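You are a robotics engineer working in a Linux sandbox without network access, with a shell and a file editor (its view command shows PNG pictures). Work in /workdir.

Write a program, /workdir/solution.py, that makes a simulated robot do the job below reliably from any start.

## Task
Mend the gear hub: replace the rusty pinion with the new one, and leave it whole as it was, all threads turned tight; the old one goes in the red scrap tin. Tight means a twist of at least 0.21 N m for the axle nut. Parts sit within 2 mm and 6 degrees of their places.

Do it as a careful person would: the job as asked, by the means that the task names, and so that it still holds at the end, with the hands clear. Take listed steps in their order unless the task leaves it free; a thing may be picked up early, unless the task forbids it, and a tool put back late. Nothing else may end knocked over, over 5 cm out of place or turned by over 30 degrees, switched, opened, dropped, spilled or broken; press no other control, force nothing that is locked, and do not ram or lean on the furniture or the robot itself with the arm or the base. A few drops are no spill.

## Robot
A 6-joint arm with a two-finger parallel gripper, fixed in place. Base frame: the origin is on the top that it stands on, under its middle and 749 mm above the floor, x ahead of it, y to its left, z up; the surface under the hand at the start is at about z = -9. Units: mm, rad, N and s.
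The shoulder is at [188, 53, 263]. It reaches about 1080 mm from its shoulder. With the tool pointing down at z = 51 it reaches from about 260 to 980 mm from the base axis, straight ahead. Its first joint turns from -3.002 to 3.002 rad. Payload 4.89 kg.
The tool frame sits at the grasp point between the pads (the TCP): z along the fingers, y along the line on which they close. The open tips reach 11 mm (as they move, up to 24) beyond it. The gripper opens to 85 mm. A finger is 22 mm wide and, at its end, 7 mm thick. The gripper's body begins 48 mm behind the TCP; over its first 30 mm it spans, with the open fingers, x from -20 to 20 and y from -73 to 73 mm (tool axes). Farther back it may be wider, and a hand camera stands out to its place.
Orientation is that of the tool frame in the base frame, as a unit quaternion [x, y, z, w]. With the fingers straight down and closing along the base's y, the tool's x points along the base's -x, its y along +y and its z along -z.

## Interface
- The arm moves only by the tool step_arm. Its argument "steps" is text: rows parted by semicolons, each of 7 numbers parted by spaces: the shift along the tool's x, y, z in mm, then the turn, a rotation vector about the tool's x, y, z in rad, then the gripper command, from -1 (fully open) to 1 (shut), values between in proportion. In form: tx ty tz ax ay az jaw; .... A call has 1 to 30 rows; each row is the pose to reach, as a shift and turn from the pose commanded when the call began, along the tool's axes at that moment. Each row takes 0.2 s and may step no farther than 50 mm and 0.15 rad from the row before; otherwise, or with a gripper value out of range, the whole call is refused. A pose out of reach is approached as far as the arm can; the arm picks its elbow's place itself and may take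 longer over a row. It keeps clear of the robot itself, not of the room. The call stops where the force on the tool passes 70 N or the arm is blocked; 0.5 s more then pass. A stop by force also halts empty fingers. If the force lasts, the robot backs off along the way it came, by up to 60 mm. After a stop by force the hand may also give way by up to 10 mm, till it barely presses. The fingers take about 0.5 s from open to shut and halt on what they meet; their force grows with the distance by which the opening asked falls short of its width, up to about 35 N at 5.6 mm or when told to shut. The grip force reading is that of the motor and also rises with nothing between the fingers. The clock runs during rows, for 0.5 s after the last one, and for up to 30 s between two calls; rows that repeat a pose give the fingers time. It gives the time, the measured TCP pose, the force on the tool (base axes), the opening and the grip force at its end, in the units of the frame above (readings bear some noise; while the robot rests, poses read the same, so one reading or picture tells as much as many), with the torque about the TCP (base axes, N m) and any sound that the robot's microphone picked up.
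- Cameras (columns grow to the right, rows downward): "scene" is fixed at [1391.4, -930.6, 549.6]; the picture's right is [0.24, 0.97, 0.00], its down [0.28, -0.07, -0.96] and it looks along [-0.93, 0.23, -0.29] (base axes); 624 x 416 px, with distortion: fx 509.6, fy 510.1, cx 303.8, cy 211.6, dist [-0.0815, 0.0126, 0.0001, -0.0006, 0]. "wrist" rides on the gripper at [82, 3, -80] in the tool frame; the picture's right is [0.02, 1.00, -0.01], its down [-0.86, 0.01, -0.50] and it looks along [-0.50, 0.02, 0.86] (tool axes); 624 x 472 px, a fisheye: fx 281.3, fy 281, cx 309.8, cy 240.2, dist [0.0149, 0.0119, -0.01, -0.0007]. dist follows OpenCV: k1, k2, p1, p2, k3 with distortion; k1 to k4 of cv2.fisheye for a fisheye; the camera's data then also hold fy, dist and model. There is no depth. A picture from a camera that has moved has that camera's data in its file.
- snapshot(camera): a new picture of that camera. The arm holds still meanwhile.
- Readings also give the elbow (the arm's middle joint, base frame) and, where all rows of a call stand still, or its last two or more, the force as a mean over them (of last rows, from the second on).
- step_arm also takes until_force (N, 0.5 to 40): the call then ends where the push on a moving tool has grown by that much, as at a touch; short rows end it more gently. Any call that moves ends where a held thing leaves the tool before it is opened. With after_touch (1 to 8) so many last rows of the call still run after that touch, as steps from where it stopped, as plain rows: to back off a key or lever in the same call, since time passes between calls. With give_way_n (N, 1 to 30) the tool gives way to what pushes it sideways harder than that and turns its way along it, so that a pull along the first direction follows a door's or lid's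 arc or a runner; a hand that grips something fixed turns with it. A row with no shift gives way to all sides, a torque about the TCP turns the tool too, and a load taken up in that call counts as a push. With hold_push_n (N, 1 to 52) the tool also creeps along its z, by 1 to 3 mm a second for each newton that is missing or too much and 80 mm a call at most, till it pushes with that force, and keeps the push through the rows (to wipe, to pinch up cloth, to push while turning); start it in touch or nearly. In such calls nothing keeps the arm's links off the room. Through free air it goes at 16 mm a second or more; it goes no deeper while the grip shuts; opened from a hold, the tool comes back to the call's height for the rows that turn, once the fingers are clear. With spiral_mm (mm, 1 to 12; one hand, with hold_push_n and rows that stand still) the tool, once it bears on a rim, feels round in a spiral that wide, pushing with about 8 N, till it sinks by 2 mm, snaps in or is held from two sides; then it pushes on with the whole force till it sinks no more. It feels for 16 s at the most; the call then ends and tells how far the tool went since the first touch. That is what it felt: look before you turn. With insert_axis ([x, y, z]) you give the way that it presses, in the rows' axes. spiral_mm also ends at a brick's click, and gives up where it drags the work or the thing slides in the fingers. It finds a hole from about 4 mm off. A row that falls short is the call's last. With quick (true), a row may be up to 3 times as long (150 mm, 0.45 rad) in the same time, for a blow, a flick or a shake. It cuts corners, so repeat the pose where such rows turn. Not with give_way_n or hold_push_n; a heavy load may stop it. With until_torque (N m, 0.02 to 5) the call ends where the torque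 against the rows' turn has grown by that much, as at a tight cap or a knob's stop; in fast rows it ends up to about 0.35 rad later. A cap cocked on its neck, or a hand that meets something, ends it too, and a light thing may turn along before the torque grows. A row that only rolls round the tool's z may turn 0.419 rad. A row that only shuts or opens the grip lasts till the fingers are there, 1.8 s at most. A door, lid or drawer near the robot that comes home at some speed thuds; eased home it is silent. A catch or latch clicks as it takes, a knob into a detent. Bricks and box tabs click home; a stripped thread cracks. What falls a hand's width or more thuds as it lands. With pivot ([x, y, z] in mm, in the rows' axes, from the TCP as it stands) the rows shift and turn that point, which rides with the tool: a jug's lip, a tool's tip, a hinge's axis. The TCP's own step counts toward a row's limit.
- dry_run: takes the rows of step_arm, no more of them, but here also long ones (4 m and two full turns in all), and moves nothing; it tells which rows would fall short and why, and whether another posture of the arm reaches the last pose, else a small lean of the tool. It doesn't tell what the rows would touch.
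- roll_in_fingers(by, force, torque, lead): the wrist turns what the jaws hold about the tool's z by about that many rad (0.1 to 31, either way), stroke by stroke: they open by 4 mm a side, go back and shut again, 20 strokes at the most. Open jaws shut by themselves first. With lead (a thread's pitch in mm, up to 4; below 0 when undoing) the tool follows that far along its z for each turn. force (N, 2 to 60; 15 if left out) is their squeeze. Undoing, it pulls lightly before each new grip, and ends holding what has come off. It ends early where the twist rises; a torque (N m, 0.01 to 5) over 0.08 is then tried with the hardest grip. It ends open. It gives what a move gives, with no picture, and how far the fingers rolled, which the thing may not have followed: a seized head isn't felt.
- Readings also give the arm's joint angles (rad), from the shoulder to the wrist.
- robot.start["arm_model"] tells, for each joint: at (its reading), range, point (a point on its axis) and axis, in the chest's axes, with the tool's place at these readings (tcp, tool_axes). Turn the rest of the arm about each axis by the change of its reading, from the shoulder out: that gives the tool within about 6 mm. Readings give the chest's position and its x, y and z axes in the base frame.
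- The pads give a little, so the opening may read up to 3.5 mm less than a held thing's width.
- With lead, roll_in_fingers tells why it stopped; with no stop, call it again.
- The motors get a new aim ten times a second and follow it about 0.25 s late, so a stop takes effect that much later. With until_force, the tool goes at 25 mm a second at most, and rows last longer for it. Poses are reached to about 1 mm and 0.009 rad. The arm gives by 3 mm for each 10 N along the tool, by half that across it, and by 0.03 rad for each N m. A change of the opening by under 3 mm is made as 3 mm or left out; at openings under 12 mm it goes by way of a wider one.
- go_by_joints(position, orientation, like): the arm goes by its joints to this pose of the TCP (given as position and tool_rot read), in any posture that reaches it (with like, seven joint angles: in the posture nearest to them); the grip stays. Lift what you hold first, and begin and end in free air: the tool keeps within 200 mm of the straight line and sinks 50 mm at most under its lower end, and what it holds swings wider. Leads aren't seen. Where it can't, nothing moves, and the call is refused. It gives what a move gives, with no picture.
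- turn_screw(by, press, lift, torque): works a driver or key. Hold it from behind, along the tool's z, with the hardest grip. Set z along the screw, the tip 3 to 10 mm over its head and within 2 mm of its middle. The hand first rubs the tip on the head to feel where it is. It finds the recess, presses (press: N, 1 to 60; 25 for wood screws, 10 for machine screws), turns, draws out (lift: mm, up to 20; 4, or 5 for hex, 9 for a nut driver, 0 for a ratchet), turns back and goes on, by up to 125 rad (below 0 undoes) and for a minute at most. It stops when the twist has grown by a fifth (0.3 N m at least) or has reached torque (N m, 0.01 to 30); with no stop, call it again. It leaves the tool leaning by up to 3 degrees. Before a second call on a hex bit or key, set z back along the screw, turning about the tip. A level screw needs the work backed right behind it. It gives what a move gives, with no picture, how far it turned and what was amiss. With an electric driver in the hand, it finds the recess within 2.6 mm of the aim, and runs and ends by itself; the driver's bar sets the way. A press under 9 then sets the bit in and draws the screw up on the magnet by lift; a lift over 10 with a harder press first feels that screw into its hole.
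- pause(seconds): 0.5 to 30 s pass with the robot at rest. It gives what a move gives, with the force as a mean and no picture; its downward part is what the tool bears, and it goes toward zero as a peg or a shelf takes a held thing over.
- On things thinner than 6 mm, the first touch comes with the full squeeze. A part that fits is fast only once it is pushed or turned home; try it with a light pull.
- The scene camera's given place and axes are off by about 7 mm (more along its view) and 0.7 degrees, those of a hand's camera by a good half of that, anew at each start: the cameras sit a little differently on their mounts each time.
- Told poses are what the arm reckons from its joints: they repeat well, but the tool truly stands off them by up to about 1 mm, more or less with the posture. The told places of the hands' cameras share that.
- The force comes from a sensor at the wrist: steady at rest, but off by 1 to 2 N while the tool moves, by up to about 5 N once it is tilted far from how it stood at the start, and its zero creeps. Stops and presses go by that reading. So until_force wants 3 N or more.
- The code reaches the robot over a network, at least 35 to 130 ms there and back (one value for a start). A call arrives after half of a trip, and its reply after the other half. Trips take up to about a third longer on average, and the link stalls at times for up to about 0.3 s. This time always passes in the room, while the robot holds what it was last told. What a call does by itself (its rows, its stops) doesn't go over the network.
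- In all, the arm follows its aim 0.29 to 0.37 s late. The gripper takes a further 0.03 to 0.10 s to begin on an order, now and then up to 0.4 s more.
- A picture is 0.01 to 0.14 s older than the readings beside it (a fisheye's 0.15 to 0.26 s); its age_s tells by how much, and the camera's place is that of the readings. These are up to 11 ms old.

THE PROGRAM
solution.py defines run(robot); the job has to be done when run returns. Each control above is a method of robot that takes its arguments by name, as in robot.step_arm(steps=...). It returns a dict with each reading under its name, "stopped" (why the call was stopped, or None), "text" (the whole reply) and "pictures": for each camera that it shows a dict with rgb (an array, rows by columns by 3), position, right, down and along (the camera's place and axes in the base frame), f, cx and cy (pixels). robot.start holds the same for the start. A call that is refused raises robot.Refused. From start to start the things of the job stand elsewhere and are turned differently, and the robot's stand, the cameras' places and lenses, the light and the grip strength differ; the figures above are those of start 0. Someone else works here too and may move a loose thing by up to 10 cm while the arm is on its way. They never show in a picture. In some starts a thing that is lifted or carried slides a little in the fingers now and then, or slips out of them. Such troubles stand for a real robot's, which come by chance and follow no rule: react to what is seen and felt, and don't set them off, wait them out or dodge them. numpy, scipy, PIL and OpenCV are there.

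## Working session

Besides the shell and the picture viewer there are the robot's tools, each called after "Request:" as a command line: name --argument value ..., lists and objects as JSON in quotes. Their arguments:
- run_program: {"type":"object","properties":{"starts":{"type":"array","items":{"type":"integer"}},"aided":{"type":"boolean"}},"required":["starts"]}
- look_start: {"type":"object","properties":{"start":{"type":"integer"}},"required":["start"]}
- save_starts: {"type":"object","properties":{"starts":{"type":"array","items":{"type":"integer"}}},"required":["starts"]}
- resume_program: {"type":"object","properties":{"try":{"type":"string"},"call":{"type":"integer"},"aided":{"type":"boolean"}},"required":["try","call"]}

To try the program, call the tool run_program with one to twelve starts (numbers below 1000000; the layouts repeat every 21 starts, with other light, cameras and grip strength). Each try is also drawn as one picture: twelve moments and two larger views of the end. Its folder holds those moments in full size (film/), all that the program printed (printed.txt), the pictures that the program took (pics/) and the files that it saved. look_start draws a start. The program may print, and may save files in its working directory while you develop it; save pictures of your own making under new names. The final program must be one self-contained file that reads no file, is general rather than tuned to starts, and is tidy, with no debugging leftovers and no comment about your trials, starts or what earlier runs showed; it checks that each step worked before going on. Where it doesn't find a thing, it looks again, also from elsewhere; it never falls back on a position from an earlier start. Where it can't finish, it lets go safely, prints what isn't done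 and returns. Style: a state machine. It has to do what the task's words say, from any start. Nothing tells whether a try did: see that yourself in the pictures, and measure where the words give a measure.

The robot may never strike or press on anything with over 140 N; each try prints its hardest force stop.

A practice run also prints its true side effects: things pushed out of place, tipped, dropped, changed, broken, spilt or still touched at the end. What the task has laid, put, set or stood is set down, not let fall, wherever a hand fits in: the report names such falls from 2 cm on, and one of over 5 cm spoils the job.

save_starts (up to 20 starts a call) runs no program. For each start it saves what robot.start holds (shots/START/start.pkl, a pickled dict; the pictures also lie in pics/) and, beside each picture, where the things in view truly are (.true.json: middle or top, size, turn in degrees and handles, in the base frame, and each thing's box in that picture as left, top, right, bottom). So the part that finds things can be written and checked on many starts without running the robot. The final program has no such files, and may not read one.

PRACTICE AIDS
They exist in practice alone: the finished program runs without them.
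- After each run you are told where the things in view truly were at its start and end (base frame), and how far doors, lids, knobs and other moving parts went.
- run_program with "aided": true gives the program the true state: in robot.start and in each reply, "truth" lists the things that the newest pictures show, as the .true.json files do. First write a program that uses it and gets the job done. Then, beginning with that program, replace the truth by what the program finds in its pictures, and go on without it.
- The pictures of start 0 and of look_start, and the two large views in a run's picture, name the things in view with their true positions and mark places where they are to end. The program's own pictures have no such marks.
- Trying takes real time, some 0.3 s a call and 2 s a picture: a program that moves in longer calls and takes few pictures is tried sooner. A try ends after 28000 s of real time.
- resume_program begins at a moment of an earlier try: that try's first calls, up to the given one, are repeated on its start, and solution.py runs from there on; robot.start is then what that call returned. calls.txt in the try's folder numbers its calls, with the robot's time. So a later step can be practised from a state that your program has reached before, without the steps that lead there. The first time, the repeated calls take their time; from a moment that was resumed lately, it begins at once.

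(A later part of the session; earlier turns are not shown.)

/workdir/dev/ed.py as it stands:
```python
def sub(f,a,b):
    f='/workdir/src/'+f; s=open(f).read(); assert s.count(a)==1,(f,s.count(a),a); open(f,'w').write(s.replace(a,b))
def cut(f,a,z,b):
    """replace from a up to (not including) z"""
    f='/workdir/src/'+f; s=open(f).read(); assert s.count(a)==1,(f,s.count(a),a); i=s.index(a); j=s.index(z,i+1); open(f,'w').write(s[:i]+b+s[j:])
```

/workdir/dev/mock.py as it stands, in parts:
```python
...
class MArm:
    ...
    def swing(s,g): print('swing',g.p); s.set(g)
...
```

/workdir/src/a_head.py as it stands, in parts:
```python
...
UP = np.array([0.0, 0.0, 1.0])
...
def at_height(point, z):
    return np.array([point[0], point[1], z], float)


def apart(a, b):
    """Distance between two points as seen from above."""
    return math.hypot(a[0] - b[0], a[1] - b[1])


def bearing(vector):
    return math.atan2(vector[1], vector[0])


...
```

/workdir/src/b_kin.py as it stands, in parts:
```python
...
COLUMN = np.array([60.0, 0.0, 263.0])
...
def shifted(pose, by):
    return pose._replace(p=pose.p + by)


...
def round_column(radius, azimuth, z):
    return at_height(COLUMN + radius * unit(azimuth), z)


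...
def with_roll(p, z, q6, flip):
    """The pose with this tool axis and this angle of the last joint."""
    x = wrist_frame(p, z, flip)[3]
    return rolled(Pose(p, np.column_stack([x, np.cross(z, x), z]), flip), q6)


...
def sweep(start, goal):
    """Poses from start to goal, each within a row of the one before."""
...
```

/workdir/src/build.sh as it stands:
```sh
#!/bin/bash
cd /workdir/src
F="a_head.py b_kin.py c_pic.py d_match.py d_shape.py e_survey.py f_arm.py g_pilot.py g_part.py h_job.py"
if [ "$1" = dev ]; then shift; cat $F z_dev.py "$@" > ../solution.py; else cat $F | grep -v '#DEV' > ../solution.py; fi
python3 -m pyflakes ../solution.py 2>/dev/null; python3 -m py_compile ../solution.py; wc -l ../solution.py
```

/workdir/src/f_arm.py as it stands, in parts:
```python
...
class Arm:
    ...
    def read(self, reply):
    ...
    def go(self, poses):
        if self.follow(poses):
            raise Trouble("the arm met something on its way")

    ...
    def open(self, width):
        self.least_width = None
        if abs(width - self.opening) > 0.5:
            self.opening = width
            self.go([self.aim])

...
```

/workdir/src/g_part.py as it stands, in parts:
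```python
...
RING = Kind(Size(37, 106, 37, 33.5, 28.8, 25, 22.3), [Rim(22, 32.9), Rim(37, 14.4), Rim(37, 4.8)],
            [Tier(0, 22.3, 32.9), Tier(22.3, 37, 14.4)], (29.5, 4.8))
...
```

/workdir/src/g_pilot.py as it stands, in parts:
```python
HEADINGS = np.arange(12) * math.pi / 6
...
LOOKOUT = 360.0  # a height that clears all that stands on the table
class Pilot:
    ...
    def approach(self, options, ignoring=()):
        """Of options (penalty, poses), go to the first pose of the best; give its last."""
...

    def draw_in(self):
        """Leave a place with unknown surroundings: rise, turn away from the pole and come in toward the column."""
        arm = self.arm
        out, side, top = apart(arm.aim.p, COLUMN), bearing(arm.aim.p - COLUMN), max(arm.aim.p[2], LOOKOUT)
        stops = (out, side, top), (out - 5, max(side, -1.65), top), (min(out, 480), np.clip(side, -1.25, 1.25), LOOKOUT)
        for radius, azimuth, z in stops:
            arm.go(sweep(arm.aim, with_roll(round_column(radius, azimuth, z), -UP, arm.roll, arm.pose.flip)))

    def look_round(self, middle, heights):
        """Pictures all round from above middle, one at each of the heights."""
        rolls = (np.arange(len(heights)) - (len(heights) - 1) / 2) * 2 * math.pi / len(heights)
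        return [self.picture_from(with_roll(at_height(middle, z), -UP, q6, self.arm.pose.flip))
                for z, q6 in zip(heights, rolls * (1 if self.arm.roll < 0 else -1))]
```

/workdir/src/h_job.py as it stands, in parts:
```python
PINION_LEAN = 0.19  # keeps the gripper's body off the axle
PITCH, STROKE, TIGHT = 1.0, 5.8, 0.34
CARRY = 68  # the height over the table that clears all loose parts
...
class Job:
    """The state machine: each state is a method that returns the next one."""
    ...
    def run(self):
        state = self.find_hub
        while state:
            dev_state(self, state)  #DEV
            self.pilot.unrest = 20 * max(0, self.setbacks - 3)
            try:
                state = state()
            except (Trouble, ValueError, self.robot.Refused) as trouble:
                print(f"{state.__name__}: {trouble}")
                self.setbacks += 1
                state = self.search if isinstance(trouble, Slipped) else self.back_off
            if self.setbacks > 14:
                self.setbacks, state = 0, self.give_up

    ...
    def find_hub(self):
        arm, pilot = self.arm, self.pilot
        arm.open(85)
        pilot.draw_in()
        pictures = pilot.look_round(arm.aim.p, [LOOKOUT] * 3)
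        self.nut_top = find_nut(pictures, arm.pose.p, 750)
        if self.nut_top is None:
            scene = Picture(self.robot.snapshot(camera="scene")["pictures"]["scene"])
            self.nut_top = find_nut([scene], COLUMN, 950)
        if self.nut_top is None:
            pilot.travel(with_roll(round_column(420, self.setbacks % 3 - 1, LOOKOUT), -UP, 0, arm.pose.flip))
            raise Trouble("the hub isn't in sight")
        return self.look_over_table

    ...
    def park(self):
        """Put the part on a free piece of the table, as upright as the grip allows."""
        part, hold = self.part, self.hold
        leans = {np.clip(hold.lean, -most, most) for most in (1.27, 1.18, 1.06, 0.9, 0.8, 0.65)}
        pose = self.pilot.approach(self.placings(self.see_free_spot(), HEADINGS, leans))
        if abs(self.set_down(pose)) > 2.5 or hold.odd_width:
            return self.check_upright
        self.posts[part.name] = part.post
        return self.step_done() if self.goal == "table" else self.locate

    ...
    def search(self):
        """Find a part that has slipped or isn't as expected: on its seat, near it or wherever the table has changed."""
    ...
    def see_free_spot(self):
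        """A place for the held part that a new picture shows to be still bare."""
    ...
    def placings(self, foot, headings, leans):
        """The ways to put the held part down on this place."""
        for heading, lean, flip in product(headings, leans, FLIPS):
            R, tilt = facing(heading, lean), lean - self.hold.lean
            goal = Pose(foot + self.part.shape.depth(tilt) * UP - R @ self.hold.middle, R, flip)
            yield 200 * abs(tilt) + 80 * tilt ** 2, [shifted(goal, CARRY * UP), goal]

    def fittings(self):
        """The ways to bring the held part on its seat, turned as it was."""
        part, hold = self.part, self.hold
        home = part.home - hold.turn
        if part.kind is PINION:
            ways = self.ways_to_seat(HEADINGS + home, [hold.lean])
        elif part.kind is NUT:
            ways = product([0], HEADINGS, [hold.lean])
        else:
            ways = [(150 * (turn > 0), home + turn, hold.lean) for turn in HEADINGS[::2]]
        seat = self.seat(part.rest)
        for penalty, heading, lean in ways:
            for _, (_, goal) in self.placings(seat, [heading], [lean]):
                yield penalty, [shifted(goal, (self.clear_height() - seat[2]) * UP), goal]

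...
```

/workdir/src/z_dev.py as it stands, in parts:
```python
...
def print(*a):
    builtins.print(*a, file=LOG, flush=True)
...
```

View /workdir/runs/033_start1042/film.png

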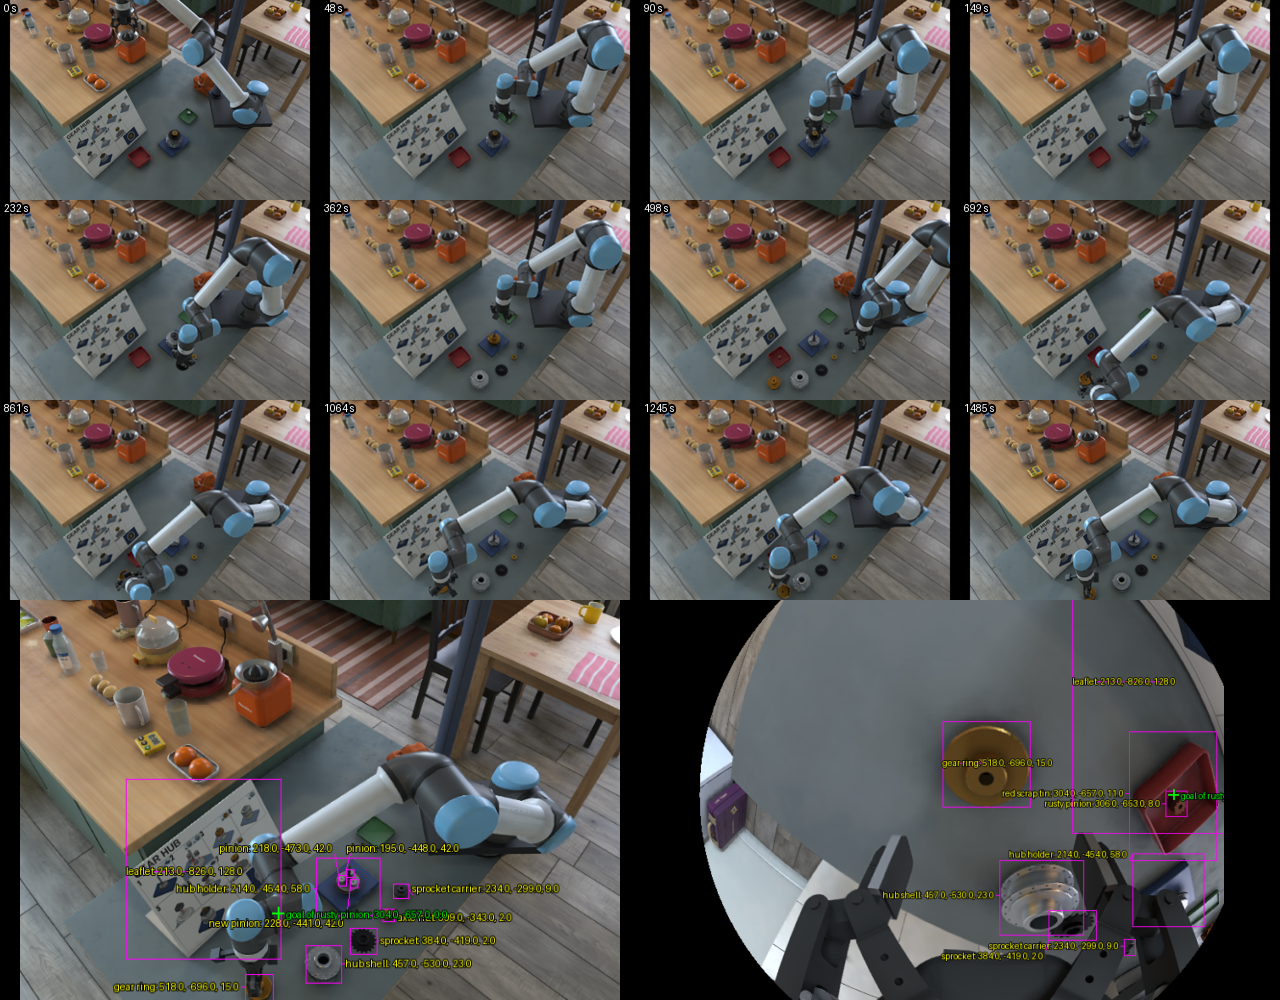

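```bash
cd /workdir; cat src/g_part.py; sed -n 1,45p src/d_shape.py; cat src/z_dev.py | head -24
```

```text
# Nominal sizes in mm, to be multiplied by the measured scale. seat: the height of the part's foot over
# the table when fitted; mouth: that at which it can first touch on its way there. From its foot count
# tips, where the fingertips take its width, and ledge, the face under the opened fingertips.
Size = namedtuple("Size", "seat mouth height radius width tips ledge")
Kind = namedtuple("Kind", "size rims tiers bores")
NUT = Kind(Size(101, 121, 12.3, 15.5, 29.4, 3.5, 0), [Rim(12.3, 15.17), Rim(12.3, 4.7)],
           [Tier(0, 12.3, 15.1)], (4.7, 4.7))
SPROCKET = Kind(Size(90, 103, 11, 37, 33.6, 5, 3.3), [Rim(3, 34.2, 18, 2.4)],
                [Tier(0, 3, 34.2, 18, 2.4), Tier(3, 11, 16.8)], (10.8, 10.8))
CARRIER = Kind(Size(75, 121, 26, 22, 20.4, 17.3, 15.5), [Rim(15, 21.8), Rim(26, 10.2), Rim(26, 4.8)],
               [Tier(0, 7, 14.3), Tier(7, 15, 21.8), Tier(15, 26, 10.2)], (4.8, 4.8))
SHELL = Kind(Size(30, 66, 52, 45, 44.8, 40, 36), [Rim(32, 44.9), Rim(52, 14.8), Rim(51.5, 22.3)],
             [Tier(0, 35.5, 36.8), Tier(1, 3.5, 44.9), Tier(29.5, 32, 44.9), Tier(35.5, 52, 22.3)], (34, 14.8))
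RING = Kind(Size(37, 106, 37, 33.5, 28.8, 25, 22.3), [Rim(22, 32.9), Rim(37, 14.4), Rim(37, 4.8)],
            [Tier(0, 22.3, 32.9), Tier(22.3, 37, 14.4)], (29.5, 4.8))
PINION = Kind(Size(37, 53, 16, 10, 19.4, 4.6, 0), [Rim(16, 9.2, 12, 1.0), Rim(16, 3.0)],
              [Tier(0, 16, 9.2, 12, 0.7)], (3, 3))
BARE_PLATE = [Rim(37, 32.9), Rim(30, 39.9)]
AXLE_TOP, HOLDER_TOP, SEAT_CIRCLE = 121.0, 16.5, 19.8
TRAY_FLOOR, TRAY_WALLS = 4.0, {"green": 12.0, "red": 29.0}

HAND_DEPTH = [25, 38, 55, 95, 110], [11, 14, 20, 20, 42]  # half sizes, by the distance behind the fingertips
FINGER_THICKNESS = [0, 20, 38, 55, 72], [7, 12, 24, 31, 60]


class Part:
    """One loose part: its sizes, where it rests and how it is turned."""

    def __init__(self, name, kind, scale, on_hub=True):
        self.name, self.kind, self.on_hub = name, kind, on_hub
        self.size = Size(*scale * np.array(kind.size))
        self.shape = Shape(kind.tiers, kind.bores, scale)
        self.period = 2 * math.pi / max(1, self.shape.teeth)
        self.rest = self.size.seat
        self.foot, self.axis = None, UP
        self.turn = self.home = 0.0

    @property
    def middle(self):
        return self.foot + self.shape.depth(tilt_of(self.axis)) * UP

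    @property
    def post(self):
        return self.foot, self.size.radius, self.size.height

    def gape(self, width=None):
        return min(85, (width or self.size.width) + (8 if self.kind is PINION else 11))

    def note_phase(self, phase):
        """Correct its turn by the direction in which a tooth was seen."""
        if self.shape.teeth:
            self.turn += wrap(phase - self.turn, self.period)

    def tilt(self, heading):
        """How far its axis is tipped towards this heading."""
        return math.atan2(self.axis @ unit(heading), self.axis[2])

    def hit_by(self, points):
        along = (points - self.middle) @ self.axis
        out = np.linalg.norm(np.cross(points - self.middle, self.axis), axis=1)
        hollow = (along < self.shape.tiers[0, 1]) & (out < self.kind.bores[0] * self.shape.scale + 2.5)
        return any(((along > bottom - 1.5) & (along < top + 1.5) & (out < radius + 1) & ~hollow).any()
                   for bottom, top, radius in self.shape.tiers)

    def grips(self):
        """Its tiers as (bottom, top, width, aside); one too wide for the fingers is taken by its wall."""
        bore = self.kind.bores[0] * self.shape.scale
        for (bottom, top, radius), tier in zip(self.shape.tiers, self.kind.tiers):
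            if tier.radius < 40:
                yield bottom, top, 2 * radius + 1.5 * tier.depth, 0
            else:
                yield from ((bottom, top, radius - bore + 2, side * (radius + bore - 2) / 2) for side in (1, -1))


class Relief:
    """The heights of the known things around a place on the table, by the square millimetre."""

    def __init__(self, middle):
        self.corner = middle - [300, 300, 0]
        self.heights = np.zeros((600, 600))

    def add(self, corners, height, wall=None):
        """A block with these corners, or its wall of this thickness."""
        mask = np.zeros(self.heights.shape, np.uint8)
        outlines = [np.round(np.array(corners)[:, :2] - self.corner[:2]).astype(np.int32)]
        cv2.polylines(mask, outlines, True, 1, wall or 3)
        if not wall:
            cv2.fillPoly(mask, outlines, 1)
        np.maximum(self.heights, mask * float(height), out=self.heights)

    def add_post(self, foot, radius, height):
        self.add([foot + radius * unit(k * math.pi / 12) for k in range(24)], foot[2] + height - self.corner[2])

    def clearance(self, points):
        columns, rows, heights = (points - self.corner).T
        return (heights - self.heights[rows.clip(0, 599).astype(int), columns.clip(0, 599).astype(int)]).min()


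def hand_points(width, gape):
    """Points all over the hand as it closes from gape to width, from between the fingertips in the tool's axes."""
    points = list(product((60, 85, 105), (-22, 0, 22), [-100]))
    for back in np.r_[0:60:4, 60:170:10]:
        half = np.interp(back, *HAND_DEPTH)
        outer = min(gape / 2 + np.interp(back, *FINGER_THICKNESS), 64 + gape / 9)
        sides = np.linspace(width / 2 + 1.5 if back < 55 else 0, outer, 4)
        points += product(np.linspace(-half, half, 5), np.r_[sides, -sides], [-back])
    return np.array(points)


def odd_grasps(part, headings, relief):
    """Ways to take a part however it lies, as (penalty, fingertips, R, width); the best let it be stood upright."""
    for bottom, top, width, aside in part.grips():
        hand = hand_points(width, part.gape(width))
        contact = part.middle + np.outer(np.linspace(bottom, top, 9), part.axis)
        for heading, lean in product(headings, np.linspace(-1.05, 1, 15)):
            R = facing(heading, lean)
            if abs(R[:, 1] @ part.axis) > 0.2:
                continue
            choices = []
            for across, deep in product(range(-9, 10, 3), range(-3, 10, 3)):
                tips = contact[4] + R @ [across, aside, deep]
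                x, _, z = ((contact - tips) @ R).T
                covered = np.mean((abs(x) < 9.5) & (z < -1.5)) * (top - bottom)
                if covered >= min(4.5, top - bottom):
                    choices.append((abs(across) / 3 - min(deep, 6) / 3 - min(covered, 12), tips))
            for flaw, tips in sorted(choices, key=lambda choice: choice[0]):
                points = tips + hand @ R.T
                if relief.clearance(points) > 2 and not part.hit_by(points):
                    upright = wrap(lean - part.tilt(heading))
                    short = max(0, upright - 0.8, -upright - (1.2 if aside else 0.8))
                    yield 120 + flaw + 15 * abs(lean) + 15 * abs(upright) + (400 if aside else 120) * short, tips, R, width
                    break


def face_grasps(part, headings, relief):
    """Ways to take a pinion or nut that lies on its side by its faces, to get it out of a tight place."""
    hand = hand_points(part.size.height, part.gape(part.size.height))
    for heading, lean, higher in product(headings, np.linspace(-1, 0.75, 8), (0, 3)):
        R = facing(heading, lean)
        tips = part.middle + 4 * R[:, 2] + higher * UP
        if len(part.kind.tiers) == 1 and abs(R[:, 1] @ part.axis) > 0.95 and relief.clearance(tips + hand @ R.T) > 1:
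            yield 400 + 15 * abs(lean) + higher, tips, R, part.size.height


Tier = namedtuple("Tier", "bottom top radius teeth depth", defaults=(0, 0.0))
Lie = namedtuple("Lie", "score middle R")


def oriented_edges(picture, blur):
    """The edges of the whole picture, pixel by pixel."""
    return edges_of(cv2.GaussianBlur(np.sqrt(picture.rgb + 30), (0, 0), blur), 0.55 / blur).astype(np.complex64)


class Shape:
    """A part as a stack of round tiers with a bore, about its middle and with its axis along z."""

    def __init__(self, tiers, bores, scale):
        height = max(tier.top for tier in tiers)
        self.scale, self.teeth = scale, tiers[0].teeth
        self.tiers = scale * (np.array(tiers)[:, :3] - [height / 2, height / 2, 0])
        self.radius = self.tiers[:, 2].max()
        self.waist = self.tiers[self.tiers[:, 2] == self.radius, :2].mean()
        self.rims = [Rim(z - height / 2, *tier[2:]) for tier in tiers for z in tier[:2]
                     if not any(other.bottom <= z <= other.top and other.radius > tier.radius for other in tiers)]
        self.rims += [Rim(-height / 2, bores[0]), Rim(height / 2, bores[1])]
        self.smooth, self.toothed = self.rim_pieces(False), self.rim_pieces(True)

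    def rim_pieces(self, toothed):
        """The rims cut into short pieces: their middles and their runs."""
        middles, runs = [], []
        for rim in self.rims:
            flat = outline(rim._replace(depth=rim.depth * toothed), 0, self.scale)[0]
            flat = flat[::1 if toothed and rim.teeth else 4 if toothed else 8]
            loop = np.c_[flat.real, flat.imag, np.full(len(flat), rim.height * self.scale)]
            runs.append(np.roll(loop, -1, axis=0) - loop)
            middles.append(loop + runs[-1] / 2)
        bottom, top, radius = self.tiers[0]
        for tooth, z in product(range(self.teeth), np.linspace(bottom, top, 9)[1::2]):
            middles.append((radius + 0.5) * unit(2 * math.pi * (tooth + 0.2) / self.teeth) + z * UP)
            runs.append((top - bottom) / 6 * UP)
        return np.vstack(middles), np.vstack(runs)

    def depth(self, tilt):
        """How far the part reaches below its middle at this tilt."""
        return (self.tiers[:, 2:] * abs(math.sin(tilt)) - self.tiers[:, :2] * math.cos(tilt)).max()

    def drawn(self, picture, middle, R, pieces):
        """The pieces of rims and flanks that the picture shows: their pixels, and doubled normals as long as they."""
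        points, runs = pieces


import pickle, traceback, builtins
LOG = open('log.txt', 'w')
def print(*a):
    builtins.print(*a, file=LOG, flush=True)
np.set_printoptions(suppress=True, precision=2, linewidth=220)
DEV = dict(pics=[], state='', truth={}, seen=[], n=0)
NAMES = {'nut': 'axle nut', 'sprocket': 'sprocket', 'carrier': 'sprocket carrier', 'shell': 'hub shell', 'gear ring': 'gear ring', 'rusty pinion': 'rusty pinion', 'new pinion': 'new pinion'}
def dev_move(a, n, options):
    r = a.reply
    o = options if isinstance(options, str) else ','.join(k[:7] + '=%s' % v for k, v in options.items() if k != 'insert_axis')
    print('    . %.0f n%d %s p%s e%s r%.0f h%.0f F%s T%s w%s q6 %.2f %s' % (r['clock'], n, o, a.pose.p, (a.pose.p - a.aim.p).round(1), 1000 * Rotation.from_matrix(a.pose.R @ a.aim.R.T).magnitude(), math.degrees(wrap(heading_of(a.pose.R))), r['wrist_force'], r['torque'][2], r['width'], a.roll, (r['stopped'] or '').replace('stopped in ', '').replace('the force on the tool changed by as much as', 'force')[:50] + (' SHORT ' + r['text'][r['text'].find('out of reach'):][:200] if 'out of reach' in r['text'] else '')), *[l for l in r['text'].split('\n') if l.startswith(('sound', 'heard', 'the tool went'))])
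def dev_picture(a, picture, reply):
    t = reply.get('truth') or []
    if isinstance(t, dict): t = t.get('things', t)
    t = {x['name']: x for x in t}
    DEV['truth'] = t
    DEV['pics'].append(dict(state=DEV['state'], cam={k: v for k, v in picture.lens.items() if k != 'rgb'}, png=cv2.imencode('.png', picture.lens['rgb'])[1], hand=tuple(a.pose), w=a.width, mount=a.mount.copy(), truth=t))
    job = DEV['job']
    if job.hold:
        DEV['pics'][-1]['held'] = (job.part.name, job.held_foot())
        x = t.get(NAMES[job.part.name])
        if x: print('  true in hand', a.pose.R.T @ (at_height(x['centre'], x['foot_top_z'][0]) - job.held_foot()), 'tilt', x['tilt'], 'yaw', x['yaw'])
```

```bash
cd /workdir; n=$(grep -n "fit: the part left" runs/033_start1042/log.txt | head -1 | cut -d: -f1); sed -n "$((n-8)),$((n+95))p" runs/033_start1042/log.txt | grep -v "^joints\|^chest" | sed -E 's/ e\[[^]]*\]//; s/ T-?[0-9.]+//' | cut -c1-140
```

```text
    . 567 n1  p[ 457.4 -673.7   44.3] r6 h60 F[-0.3, 0.7, -0.2] w40.9 q6 0.89 
    . 568 n1  p[ 457.5 -674.6   44.2] r8 h60 F[0.3, 0.5, -0.5] w40.9 q6 0.88 
    . 569 n1  p[ 457.8 -673.5   44.3] r12 h60 F[-0.1, 0.6, -0.3] w40.9 q6 0.88 
    . 570 n1  p[ 457.8 -673.5   44.3] r4 h60 F[0.6, 0.2, 0.5] w28.7 q6 0.89 
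== lift gear ring
    . 573 n15 until_f=20 p[ 457.4 -673.5  115.3] r4 h60 F[-0.8, 0.3, -1.5] w28.7 q6 0.89 
== fit gear ring
    . 576 n13  p[ 308.7 -559.5  168.1] r0 h61 F[-0.2, 0.5, -0.2] w0.0 q6 0.71 row 8: the held thing left the tool; the commanded
fit: the part left the fingers
== search gear ring
    . 576 n1  p[ 308.8 -559.6  168.1] r0 h61 F[0.4, 0.3, 0.0] w40.0 q6 0.71 
    . 578 n1  p[ 308.8 -559.6  168. ] r0 h61 F[0.4, 0.2, 0.0] w85.3 q6 0.71 
    . 579 n2  p[ 307.  -567.   110.8] r4 h60 F[0.2, 0.0, 0.4] w85.3 q6 0.72 
    . 582 n12  p[ 316.4 -561.   111. ] r6 h150 F[-0.1, 0.1, -0.6] w85.3 q6 -0.84 
    . 586 n12  p[ 310.3 -552.3  111.4] r5 h-120 F[1.2, -0.4, 0.4] w85.3 q6 -2.41 
    . 593 n30  p[ 302.2 -557.8  110.9] r7 h1 F[0.3, 0.0, -0.5] w85.3 q6 1.73 
    . 595 n4  p[ 300.9 -558.8  110.9] r3 h-30 F[0.6, 0.8, -0.2] w85.3 q6 2.28 
lies [((0.63), 176), ((0.61), 177), ((0.61), 174), ((0.59), 174), ((0.48), 172), ((0.48), 169)]
  LIE 0.63 [ 130. -120.   20.] tilt 176 pic 51 true [ 130. -120.   19.] 180
    . 601 n2  p[ 336.2 -572.4  111.1] r0 h-30 F[-1.1, 0.7, -0.2] w85.3 q6 2.33 
    . 605 n12  p[ 341.9 -581.3  110.6] r4 h60 F[-0.6, 0.5, -0.3] w85.3 q6 0.76 
    . 608 n12  p[ 351.  -574.7  110.8] r5 h150 F[-0.3, 0.1, 0.3] w85.3 q6 -0.79 
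    . 612 n12  p[ 345.  -565.8  111.1] r2 h-120 F[0.3, -0.1, 0.0] w85.3 q6 -2.36 
lies [((0.64), 177), ((0.64), 177), ((0.64), 176), ((0.63), 177), ((0.51), 175), ((0.45), 174)]
  LIE 0.64 [ 130. -120.   20.] tilt 177 pic 55 true [ 130. -120.   19.] 180
== grasp gear ring
    . 621 n8  p[ 302.2 -585.1   87. ] r3 h-165 F[-0.5, 0.8, 0.4] w85.3 q6 -1.99 
    . 622 n1  p[ 302.2 -585.    86.9] r3 h-165 F[-0.5, 1.0, 0.6] w78.3 q6 -1.99 
    . 625 n9 until_f=8 p[ 329.8 -577.7   53.5] r5 h-165 F[-0.8, 0.3, 0.3] w78.3 q6 -1.94 
    . 628 n12 until_f=5 p[ 344.9 -574.    35.3] r6 h-165 F[-1.5, 0.3, 0.7] w78.3 q6 -1.91 
    . 629 n1  p[ 344.6 -574.1   35.5] r4 h-165 F[-1.6, 0.8, 0.9] w67.3 q6 -1.91 
== lift gear ring
    . 633 n14 until_f=20 p[ 329.3 -577.4  101. ] r5 h-165 F[-0.8, 0.3, -1.2] w66.7 q6 -1.94 
== park gear ring
    . 635 n9  p[ 534.5 -603.6  151.9] r5 h-120 F[-0.3, 0.4, -1.1] w66.7 q6 -2.13 
  true in hand [ 1.28 -0.11 18.71] tilt 143 yaw 123.0
detail 0.02
    . 639 n11  p[ 505.2 -679.4   93.8] r4 h-150 F[1.1, -1.1, -1.2] w66.7 q6 -1.16 
    . 642 n12 until_f=6 p[ 504.4 -679.5   37.8] r5 h-150 F[0.8, -0.9, -0.9] w66.7 q6 -1.17 
    . 645 n17 until_f=4 p[ 504.9 -679.7   24.1] r0 h-150 F[1.3, -1.2, 0.9] w66.7 q6 -1.17 row 15: force was asked; the commanded pose now li
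down -1.63
    . 646 n1  p[ 504.9 -679.7   24. ] r2 h-150 F[1.1, -1.1, 0.4] w78.0 q6 -1.17 
    . 650 n14 until_f=20 p[ 560.5 -646.8   50.5] r3 h-150 F[0.2, -1.3, -0.5] w78.0 q6 -1.01 
    . 652 n5 until_f=20 p[ 561.  -647.3   73.3] r0 h-150 F[1.0, -0.8, 0.3] w78.0 q6 -1.01 
== check_upright gear ring
    . 653 n1  p[ 561.  -647.3   73.2] r0 h-150 F[1.3, -1.1, -0.1] w85.3 q6 -1.01 
    . 656 n11  p[ 496.2 -686.   111.2] r4 h-180 F[-0.2, -0.3, -0.5] w85.3 q6 -1.17 
    . 659 n12  p[ 491.1 -695.7  110.6] r3 h90 F[0.4, 0.3, 0.7] w85.3 q6 0.39 
    . 663 n12  p[ 482.  -691.5  111.2] r6 h-0 F[-0.4, -0.1, 0.4] w85.3 q6 1.96 
    . 666 n8  p[ 482.9 -684.   110.8] r5 h-60 F[-0.4, 0.3, -0.5] w85.3 q6 3.00 
lies [((0.67), 177), ((0.67), 177), ((0.67), 177), ((0.67), 177), ((0.37), 176), ((0.35), 173)]
  LIE 0.67 [ 230. -263.   20.] tilt 177 pic 60 true [ 231. -262.   19.] 180
    . 672 n2  p[ 438.2 -711.   110.8] r8 h-60 F[0.1, 0.5, 0.0] w85.3 q6 2.94 
    . 675 n12  p[ 439.3 -721.7  111.4] r4 h30 F[0.1, 0.1, -0.6] w85.3 q6 1.37 
    . 679 n12  p[ 449.7 -721.   111.2] r5 h120 F[-0.7, 0.2, -0.1] w85.3 q6 -0.20 
    . 682 n12  p[ 448.4 -710.5  111.5] r6 h-150 F[0.4, -0.1, -0.3] w85.3 q6 -1.76 
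lies [((0.63), 177), ((0.62), 177), ((0.62), 177), ((0.6), 177), ((0.38), 175), ((0.38), 175)]
  LIE 0.63 [ 231. -262.   20.] tilt 177 pic 64 true [ 231. -262.   19.] 180
== grasp gear ring
    . 692 n6  p[ 490.4 -689.    80.4] r5 h-150 F[0.8, -1.2, -0.1] w85.3 q6 -1.47 
    . 694 n1  p[ 491.3 -688.7   80.5] r5 h-150 F[0.3, -1.2, 0.2] w78.0 q6 -1.47 
    . 697 n9 until_f=8 p[ 464.9 -703.3   48.5] r4 h-150 F[0.5, -0.4, 0.5] w78.0 q6 -1.52 
    . 698 n1  p[ 465.1 -703.2   48.5] r8 h-150 F[0.7, -0.5, 0.6] w78.0 q6 -1.52 
    . 698 n1  p[ 465.1 -704.5   48.8] r1 h-150 F[0.6, -0.5, 0.1] w78.0 q6 -1.51 
    . 699 n1  p[ 465.  -703.1   48.3] r3 h-150 F[1.0, -0.5, -0.4] w78.0 q6 -1.52 
    . 703 n13 until_f=5 p[ 450.7 -711.6   30.6] r3 h-150 F[0.7, -1.1, -0.4] w78.0 q6 -1.55 
    . 704 n1  p[ 450.9 -711.5   30.6] r3 h-150 F[0.9, -0.5, -0.2] w67.3 q6 -1.55 
== lift gear ring
    . 708 n14 until_f=20 p[ 465.5 -702.7   95.1] r3 h-150 F[1.1, -0.4, -1.5] w67.3 q6 -1.52 
== park gear ring
    . 710 n6  p[ 571.4 -638.1  152.2] r4 h-150 F[0.1, 0.6, -1.9] w67.3 q6 -1.58 
  true in hand [-0.44 -0.48 20.85] tilt 136 yaw 94.0
detail 0.02
    . 712 n8  p[ 472.8 -688.2  105.7] r4 h180 F[0.1, 0.2, -0.6] w67.3 q6 -1.36 
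    . 716 n12 until_f=6 p[ 473.  -688.3   49.3] r7 h180 F[-0.4, 0.4, -0.7] w67.3 q6 -1.36 
    . 718 n17 until_f=4 p[ 472.5 -688.5   40. ] r0 h180 F[-0.5, 0.2, 0.0] w67.3 q6 -1.36 row 11: force was asked; the commanded pose now li
down 2.9
    . 720 n1  p[ 472.5 -688.5   40.3] r5 h180 F[0.3, -0.3, 1.6] w78.3 q6 -1.36 
    . 722 n7 until_f=20 p[ 444.5 -688.2   61.5] r9 h180 F[-1.0, 0.3, 0.1] w78.3 q6 -1.43 
    . 723 n4 until_f=20 p[ 444.8 -688.1   78.2] r9 h180 F[0.0, 0.5, 0.1] w78.3 q6 -1.43 
== check_upright gear ring
    . 724 n1  p[ 444.8 -688.1   78.2] r9 h180 F[-0.3, 0.3, 0.0] w85.3 q6 -1.43 
    . 726 n7  p[ 495.  -685.8  111. ] r8 h-180 F[-0.1, 0.0, 0.5] w85.3 q6 -1.18 
    . 730 n12  p[ 490.1 -695.6  110.9] r7 h90 F[0.0, 0.0, -0.1] w85.3 q6 0.39 
    . 733 n12  p[ 480.7 -691.2  111. ] r8 h0 F[-0.5, 0.6, 0.3] w85.3 q6 1.95 
    . 736 n8  p[ 481.8 -683.9  110.9] r9 h-60 F[-0.1, -0.2, 0.0] w85.3 q6 3.00 
lies [((0.69), 175), ((0.69), 176), ((0.68), 175), ((0.67), 177), ((0.67), 178), ((0.28), 143)]
  LIE 0.69 [ 328. -236.   20.] tilt 175 pic 69
    . 743 n4  p[ 533.9 -687.9  110.4] r6 h-30 F[-0.2, 0.4, -0.4] w85.3 q6 2.54 
    . 746 n12  p[ 540.  -696.8  111. ] r8 h60 F[-0.4, -0.1, 0.1] w85.3 q6 0.96 
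    . 750 n12  p[ 548.2 -690.9  111. ] r8 h150 F[-0.3, 0.1, -1.0] w85.3 q6 -0.60 
    . 754 n12  p[ 542.6 -682.4  111.4] r7 h-120 F[0.3, 0.2, 0.0] w85.3 q6 -2.17 
lies [((0.72), 177), ((0.72), 177), ((0.72), 177), ((0.71), 178), ((0.71), 178), ((0.52), 179)]
  LIE 0.72 [ 328. -236.   20.] tilt 177 pic 73
== grasp gear ring
    . 763 n8  p[ 492.  -703.1   82.7] r11 h-165 F[-1.0, 0.8, 0.2] w85.3 q6 -1.67 
    . 764 n1  p[ 492.1 -703.1   82.8] r10 h-165 F[-1.2, 0.8, 0.0] w78.3 q6 -1.67 
    . 766 n9 until_f=8 p[ 519.9 -695.5   49.2] r10 h-165 F[-1.2, 0.4, 0.3] w78.3 q6 -1.62 
    . 767 n1  p[ 518.9 -695.6   49.2] r12 h-165 F[-0.7, -0.2, 0.0] w78.3 q6 -1.62 
    . 768 n1  p[ 520.1 -695.6   49.1] r14 h-165 F[-0.9, -0.1, -0.1] w78.3 q6 -1.62 
    . 769 n1  p[ 519.9 -695.8   50.2] r16 h-165 F[-0.6, 0.2, 0.1] w78.3 q6 -1.62 
    . 772 n12 until_f=5 p[ 534.2 -691.    31.1] r16 h-165 F[-0.8, 0.1, 0.7] w78.3 q6 -1.59 
    . 773 n1  p[ 535.4 -691.2   31.7] r7 h-165 F[-1.0, 0.8, 0.4] w78.3 q6 -1.58 
    . 774 n1  p[ 534.  -691.8   31.2] r12 h-165 F[-0.7, 0.8, 0.2] w78.3 q6 -1.60 
```

```bash
cd /workdir; python3 - <<'E'
import glob,re,collections,math
import numpy as np
C=collections.defaultdict(collections.Counter)
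for f in sorted(glob.glob('runs/*_start*/log.txt')):
    st='';last=None;prev={}; gl=pl=None; P=None; down=None; first=False
    for l in open(f):
        if l.startswith('== '):
            st=l[3:].strip(); 
        m=re.search(r' p\[ *(\S+) +(\S+) +([^\s\]]+) *\].* h(-?\d+) ',l)
        if m:
            p=np.array([float(x) for x in m.groups()[:3]]); h=math.radians(float(m.group(4)))
            if P is not None and 'until_f=8' in l and st.startswith('grasp'):
                d=P-p; gl=math.atan2(d[0]*math.cos(h)+d[1]*math.sin(h),d[2]); pl=None
            if P is not None and 'until_f=20' in l and first:
                d=p-P; pl=math.atan2(d[0]*math.cos(h)+d[1]*math.sin(h),d[2]); first=False
            P=p
        if l.startswith('down'): down=l.split()[1]; first=True
        m=re.search(r'LIE .* true \[.*\] (\d+)',l)
        if m:
            part=st.split(' ',1)[1]; t=int(m.group(1))
            key=(part,l[l.index('true'):])
            if key!=last:
                C[part][t]+=1
                if part in('gear ring','carrier','sprocket') and prev.get(part,0)>100 and pl is not None and st.startswith('check_up'):
                    print(f.split('/')[1],part,'from',prev[part],'grasp %.2f place %.2f'%(gl,pl),'release %.0f'%(prev[part]-abs(math.degrees(gl-pl))),'down',down,'->',t); pl=None
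                prev[part]=t
            last=key
for k in C: print(k,sorted(C[k].items()))
E
```

```text
020_start11 sprocket from 180 grasp -0.89 place 0.82 release 82 down 2.25 -> 0
022_start21 gear ring from 178 grasp -0.88 place 0.81 release 81 down 0.8 -> 139
022_start21 gear ring from 139 grasp -1.05 place 0.79 release 34 down -3.08 -> 0
022_start38 carrier from 167 grasp -0.47 place 0.82 release 94 down 1.17 -> 90
023_start33 carrier from 137 grasp -0.90 place 0.65 release 48 down -0.69 -> 0
023_start37 carrier from 180 grasp -0.45 place 0.66 release 117 down -1.28 -> 137
023_start37 carrier from 137 grasp -0.91 place 0.65 release 47 down -0.95 -> 0
023_start37 gear ring from 178 grasp -1.04 place 0.78 release 73 down -0.91 -> 139
023_start37 gear ring from 139 grasp 0.60 place -1.07 release 43 down 0.76 -> 0
024_start18 gear ring from 139 grasp -1.06 place 0.78 release 33 down 2.74 -> 0
033_start1042 gear ring from 180 grasp 0.71 place -1.18 release 72 down -1.63 -> 180
033_start1042 gear ring from 180 grasp 0.71 place -1.27 release 67 down 1.55 -> 180
033_start1042 gear ring from 180 grasp 0.70 place -1.27 release 67 down -0.4 -> 180
033_start1042 gear ring from 180 grasp -0.77 place 0.82 release 89 down 0.03 -> 180
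033_start1042 gear ring from 180 grasp 0.56 place -1.18 release 80 down 0.54 -> 139
033_start1042 gear ring from 139 grasp 0.70 place -1.18 release 31 down 1.1 -> 139
033_start1042 gear ring from 139 grasp 0.56 place -1.18 release 39 down 0.79 -> 0
new pinion [(0, 35), (90, 15), (131, 1), (180, 3)]
gear ring [(0, 15), (17, 1), (18, 1), (19, 1), (35, 1), (69, 1), (73, 1), (139, 5), (178, 2), (180, 7)]
sprocket [(0, 14), (14, 1), (15, 1), (21, 2), (24, 1), (180, 7)]
shell [(0, 11), (90, 2), (180, 11)]
carrier [(0, 13), (16, 1), (90, 1), (137, 2), (167, 1), (180, 1)]
rusty pinion [(0, 2), (90, 1)]
nut [(0, 10), (90, 9), (180, 4)]
```

```bash
cd /workdir; n=$(grep -n "park: a pose is out" runs/033_start1042/log.txt | head -1 | cut -d: -f1); sed -n "$((n-8)),$((n+60))p" runs/033_start1042/log.txt | grep -v "^joints\|^chest" | sed -E 's/ e\[[^]]*\]//; s/ T-?[0-9.]+//; s/out of reach, approached as far as the arm can//' | cut -c1-210
```

```text
    . 1022 n12  p[ 549.2 -694.1  102.3] r10 h-150 F[1.0, -0.7, -0.7] w66.7 q6 -0.99 
    . 1025 n12 until_f=6 p[ 549.1 -694.5   46.4] r3 h-150 F[1.1, -1.0, -0.9] w66.7 q6 -0.97 
    . 1028 n17 until_f=4 p[ 549.3 -694.8   35.2] r0 h-150 F[0.2, -0.4, 0.8] w66.7 q6 -0.97 row 12: force was asked; the commanded pose now li
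down 0.8
    . 1030 n1  p[ 549.3 -694.8   35.2] r3 h-150 F[0.4, -0.7, 0.4] w78.3 q6 -0.97 
    . 1031 n14 until_f=20 p[ 567.8 -681.8   42.8] r0 h-150 F[0.0, -0.3, -0.6] w78.3 q6 -0.94  SHORT : row 6 (row 6: joint 3 at its end (1 is at the shoulder); short by 6.0 mm and 0.0 rad)
park: a pose is out of reach
== back_off gear ring
    . 1032 n1  p[ 567.8 -681.8   42.8] r0 h-150 F[0.1, -0.9, -0.6] w84.4 q6 -0.94 
    . 1034 n14 until_f=20 p[ 575.3 -675.2   45.5] r0 h-149 F[0.7, -1.4, -0.4] w84.4 q6 -0.93  SHORT : row 3 (row 3: joint 3 at its end (1 is at the shoulder); short by 6.0 mm and 0.0 rad)
== search gear ring
    . 1035 n14 until_f=20 p[ 581.4 -669.8   49.5] r0 h-149 F[1.1, -1.5, -0.5] w84.4 q6 -0.92  SHORT : row 3 (row 3: joint 3 at its end (1 is at the shoulder); short by 6.0 mm and 0.0 rad)
search: a pose is out of reach
== back_off gear ring
    . 1036 n1  p[ 581.3 -669.8   49.4] r0 h-149 F[0.9, -1.6, -0.3] w84.4 q6 -0.92 
    . 1037 n14 until_f=20 p[ 588.5 -663.5   52. ] r0 h-148 F[0.5, -0.8, -0.7] w84.4 q6 -0.92  SHORT : row 3 (row 3: joint 3 at its end (1 is at the shoulder); short by 6.0 mm and 0.0 rad)
== search gear ring
    . 1038 n14 until_f=20 p[ 595.3 -657.7   55.7] r0 h-148 F[0.7, -1.1, 0.3] w84.4 q6 -0.91  SHORT : row 3 (row 3: joint 3 at its end (1 is at the shoulder); short by 6.0 mm and 0.0 rad)
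search: a pose is out of reach
== back_off gear ring
    . 1039 n14 until_f=20 p[ 600.8 -652.5   58.6] r0 h-148 F[-0.1, -1.2, -0.7] w84.4 q6 -0.91  SHORT : row 3 (row 3: joint 3 at its end (1 is at the shoulder); short by 6.0 mm and 0.0 rad)
== search gear ring
    . 1041 n14 until_f=20 p[ 607.6 -646.    62. ] r0 h-147 F[0.5, -0.8, -0.9] w84.4 q6 -0.90  SHORT : row 3 (row 3: joint 3 at its end (1 is at the shoulder); short by 6.0 mm and 0.0 rad)
search: a pose is out of reach
== back_off gear ring
    . 1042 n14 until_f=20 p[ 614.2 -640.2   65.6] r0 h-147 F[0.2, -1.2, -0.4] w84.4 q6 -0.90  SHORT : row 3 (row 3: joint 3 at its end (1 is at the shoulder); short by 6.0 mm and 0.0 rad)
== search gear ring
    . 1043 n14 until_f=20 p[ 620.1 -634.    68.3] r0 h-147 F[0.9, -0.6, -0.3] w84.4 q6 -0.89  SHORT : row 3 (row 3: joint 3 at its end (1 is at the shoulder); short by 6.0 mm and 0.0 rad)
search: a pose is out of reach
== back_off gear ring
    . 1044 n14 until_f=20 p[ 626.4 -627.9   72.5] r0 h-146 F[0.0, -0.3, -0.3] w84.4 q6 -0.89  SHORT : row 3 (row 3: joint 3 at its end (1 is at the shoulder); short by 6.0 mm and 0.0 rad)
== search gear ring
    . 1050 n23  p[ 535.9 -698.   140.7] r10 h90 F[-0.4, 0.5, -0.3] w84.4 q6 0.44 
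    . 1054 n15  p[ 538.3 -697.8  110. ] r4 h-150 F[-0.1, 0.8, -0.5] w84.4 q6 -1.65 
    . 1057 n9  p[ 531.1 -708.8  140.4] r5 h-90 F[-0.3, 1.1, -0.4] w84.4 q6 -2.71 
    . 1064 n30  p[ 527.2 -706.7  116.3] r7 h39 F[0.0, 0.6, 0.0] w84.4 q6 1.31 
    . 1066 n5  p[ 526.5 -706.   110.2] r4 h-0 F[-0.3, 0.8, 0.1] w84.4 q6 2.00 
lies [((0.7), 178), ((0.7), 177), ((0.6), 175), ((0.5), 171), ((0.48), 179), ((0.21), 17)]
  LIE 0.70 [ 271. -281.   20.] tilt 178 pic 105 true [ 271. -281.   19.] 180
    . 1072 n4  p[ 500.3 -746.5  174.4] r9 h-30 F[-0.2, -0.2, -0.9] w84.4 q6 2.48 
    . 1079 n27  p[ 492.3 -731.9  110.2] r5 h180 F[-0.5, 0.1, -0.5] w84.4 q6 -1.19 
    . 1082 n9  p[ 486.  -726.8  109.9] r7 h-120 F[-0.5, 0.8, -0.8] w84.4 q6 -2.25 
    . 1087 n23  p[ 489.8 -730.7  139.5] r7 h60 F[-0.6, 0.1, -0.5] w84.4 q6 0.90 
lies [((0.66), 177), ((0.65), 177), ((0.64), 178), ((0.63), 179), ((0.58), 179), ((0.53), 172)]
  LIE 0.66 [ 271. -281.   20.] tilt 177 pic 109 true [ 271. -281.   19.] 180
== grasp gear ring
    . 1096 n6  p[ 514.8 -704.8   89. ] r6 h45 F[0.0, 0.0, -0.8] w84.4 q6 1.31 
    . 1097 n1  p[ 514.8 -704.8   89. ] r6 h45 F[0.1, -0.2, 0.2] w78.3 q6 1.31 
    . 1100 n9 until_f=8 p[ 498.3 -721.1   52.1] r5 h45 F[0.4, -0.6, -0.2] w78.3 q6 1.28 
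```

```bash
cd /workdir/dev; cat > e.py <<'E'
exec(open('ed.py').read())
cut('g_pilot.py','''    def draw_in(self):''','''    def look_round(''','''    def draw_in(self):
        """Leave a place with unknown surroundings: rise and turn away from the pole, then come in toward the column."""
        arm = self.arm
        out, side = apart(arm.aim.p, COLUMN), bearing(arm.aim.p - COLUMN)
        aside = round_column(out - 5, max(side, (side - 1.25) / 2), max(arm.aim.p[2], LOOKOUT))
        lookout = with_roll(round_column(min(out, 480), np.clip(side, -1.25, 1.25), LOOKOUT), -UP, arm.roll, 1)
        with suppress(NoRoom):
            arm.go(sweep(arm.aim, with_roll(aside, -UP, arm.roll, arm.pose.flip)))
            if arm.pose.flip == lookout.flip:
                return arm.go(sweep(arm.aim, lookout))
        arm.swing(lookout)

''')
sub('g_pilot.py','''with_roll(at_height(middle, z), -UP, q6, self.arm.pose.flip))''','''with_roll(at_height(middle, z), -UP, q6, 1))''')
sub('h_job.py','''LOOKOUT), -UP, 0, arm.pose.flip))''','''LOOKOUT), -UP, 0, 1))''')
sub('h_job.py','''        pose = self.pilot.approach(self.placings(self.see_free_spot(), HEADINGS, leans))
''','''        if part.kind is RING and abs(hold.lean) > 2.05:
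            leans = {hold.lean - math.copysign(RING_SLANT, hold.lean)}
        pose = self.pilot.approach(self.placings(self.see_free_spot(), HEADINGS, leans))
''')
sub('h_job.py','''PITCH, STROKE''','''RING_SLANT = 2.35  # an overturned ring is righted in two goes, by way of this tilt at which it lies still
PITCH, STROKE''')
sub('h_job.py','''[shifted(goal, CARRY * UP), goal]

    def fittings''','''[shifted(goal, CARRY * UP), shifted(goal, -70 * R[:, 2]), goal]

    def fittings''')
sub('h_job.py','''for _, (_, goal) in self.placings''','''for _, (*_, goal) in self.placings''')
sub('h_job.py','''self.setbacks > 14''','''self.setbacks > 20''')
E
cat ed.py; python3 e.py; cd ../src; ./build.sh dev; sed -n '/def draw_in/,/def look_round/p' g_pilot.py; cat y_drop.py
```

```text
def sub(f,a,b):
    f='/workdir/src/'+f; s=open(f).read(); assert s.count(a)==1,(f,s.count(a),a); open(f,'w').write(s.replace(a,b))
def cut(f,a,z,b):
    """replace from a up to (not including) z"""
    f='/workdir/src/'+f; s=open(f).read(); assert s.count(a)==1,(f,s.count(a),a); i=s.index(a); j=s.index(z,i+1); open(f,'w').write(s[:i]+b+s[j:])
1908 ../solution.py
    def draw_in(self):
        """Leave a place with unknown surroundings: rise and turn away from the pole, then come in toward the column."""
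        arm = self.arm
        out, side = apart(arm.aim.p, COLUMN), bearing(arm.aim.p - COLUMN)
        aside = round_column(out - 5, max(side, (side - 1.25) / 2), max(arm.aim.p[2], LOOKOUT))
        lookout = with_roll(round_column(min(out, 480), np.clip(side, -1.25, 1.25), LOOKOUT), -UP, arm.roll, 1)
        with suppress(NoRoom):
            arm.go(sweep(arm.aim, with_roll(aside, -UP, arm.roll, arm.pose.flip)))
            if arm.pose.flip == lookout.flip:
                return arm.go(sweep(arm.aim, lookout))
        arm.swing(lookout)

    def look_round(self, middle, heights):

import random
_follow = Arm.follow
def _dropping(self, poses, **options):
    job = DEV.get('job'); st = DEV['state']
    if job and job.hold and not options and self.least_width and st.split()[0] in ('park', 'fit', 'scrap'):
        rnd = DEV.setdefault('rnd', random.Random(int(abs(job.hub[0] * 1000)) + SEED))
        todo = DEV.setdefault('todo', rnd.sample(STEPS, COUNT))
        step = 12 - len(job.plan)
        if step in todo and apart(poses[-1].p, self.aim.p) > 60:
            todo.remove(step)
            fine = [between(a, b, t) for a, b in zip([self.aim] + poses, poses) for t in (0.25, 0.5, 0.75, 1)]
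            near = [k for k, p in enumerate(fine) if apart(p.p, job.hub) < NEAR] or range(len(fine))
            d = rnd.uniform(0, NEAR)
            k = min(near, key=lambda k: abs(apart(fine[k].p, job.hub) - d))
            _follow(self, fine[k % 4:k + 1:4])
            print('DROP', job.part.name, (job.held_foot() - job.hub).round())
            self.least_width, self.opening = None, job.part.gape(job.hold.odd_width)
            _follow(self, [self.aim])
            raise Slipped('dropped')
    return _follow(self, poses, **options)
Arm.follow = _dropping
SEED, STEPS, COUNT, NEAR = 0, list(range(12)), 3, 110
```

```bash
cd /workdir/src; cat > y_short.py <<'E'

def locate(self): print('SHORT RUN OK')
Job.locate = locate
E
./build.sh dev y_short.py
```

```text
1911 ../solution.py
```

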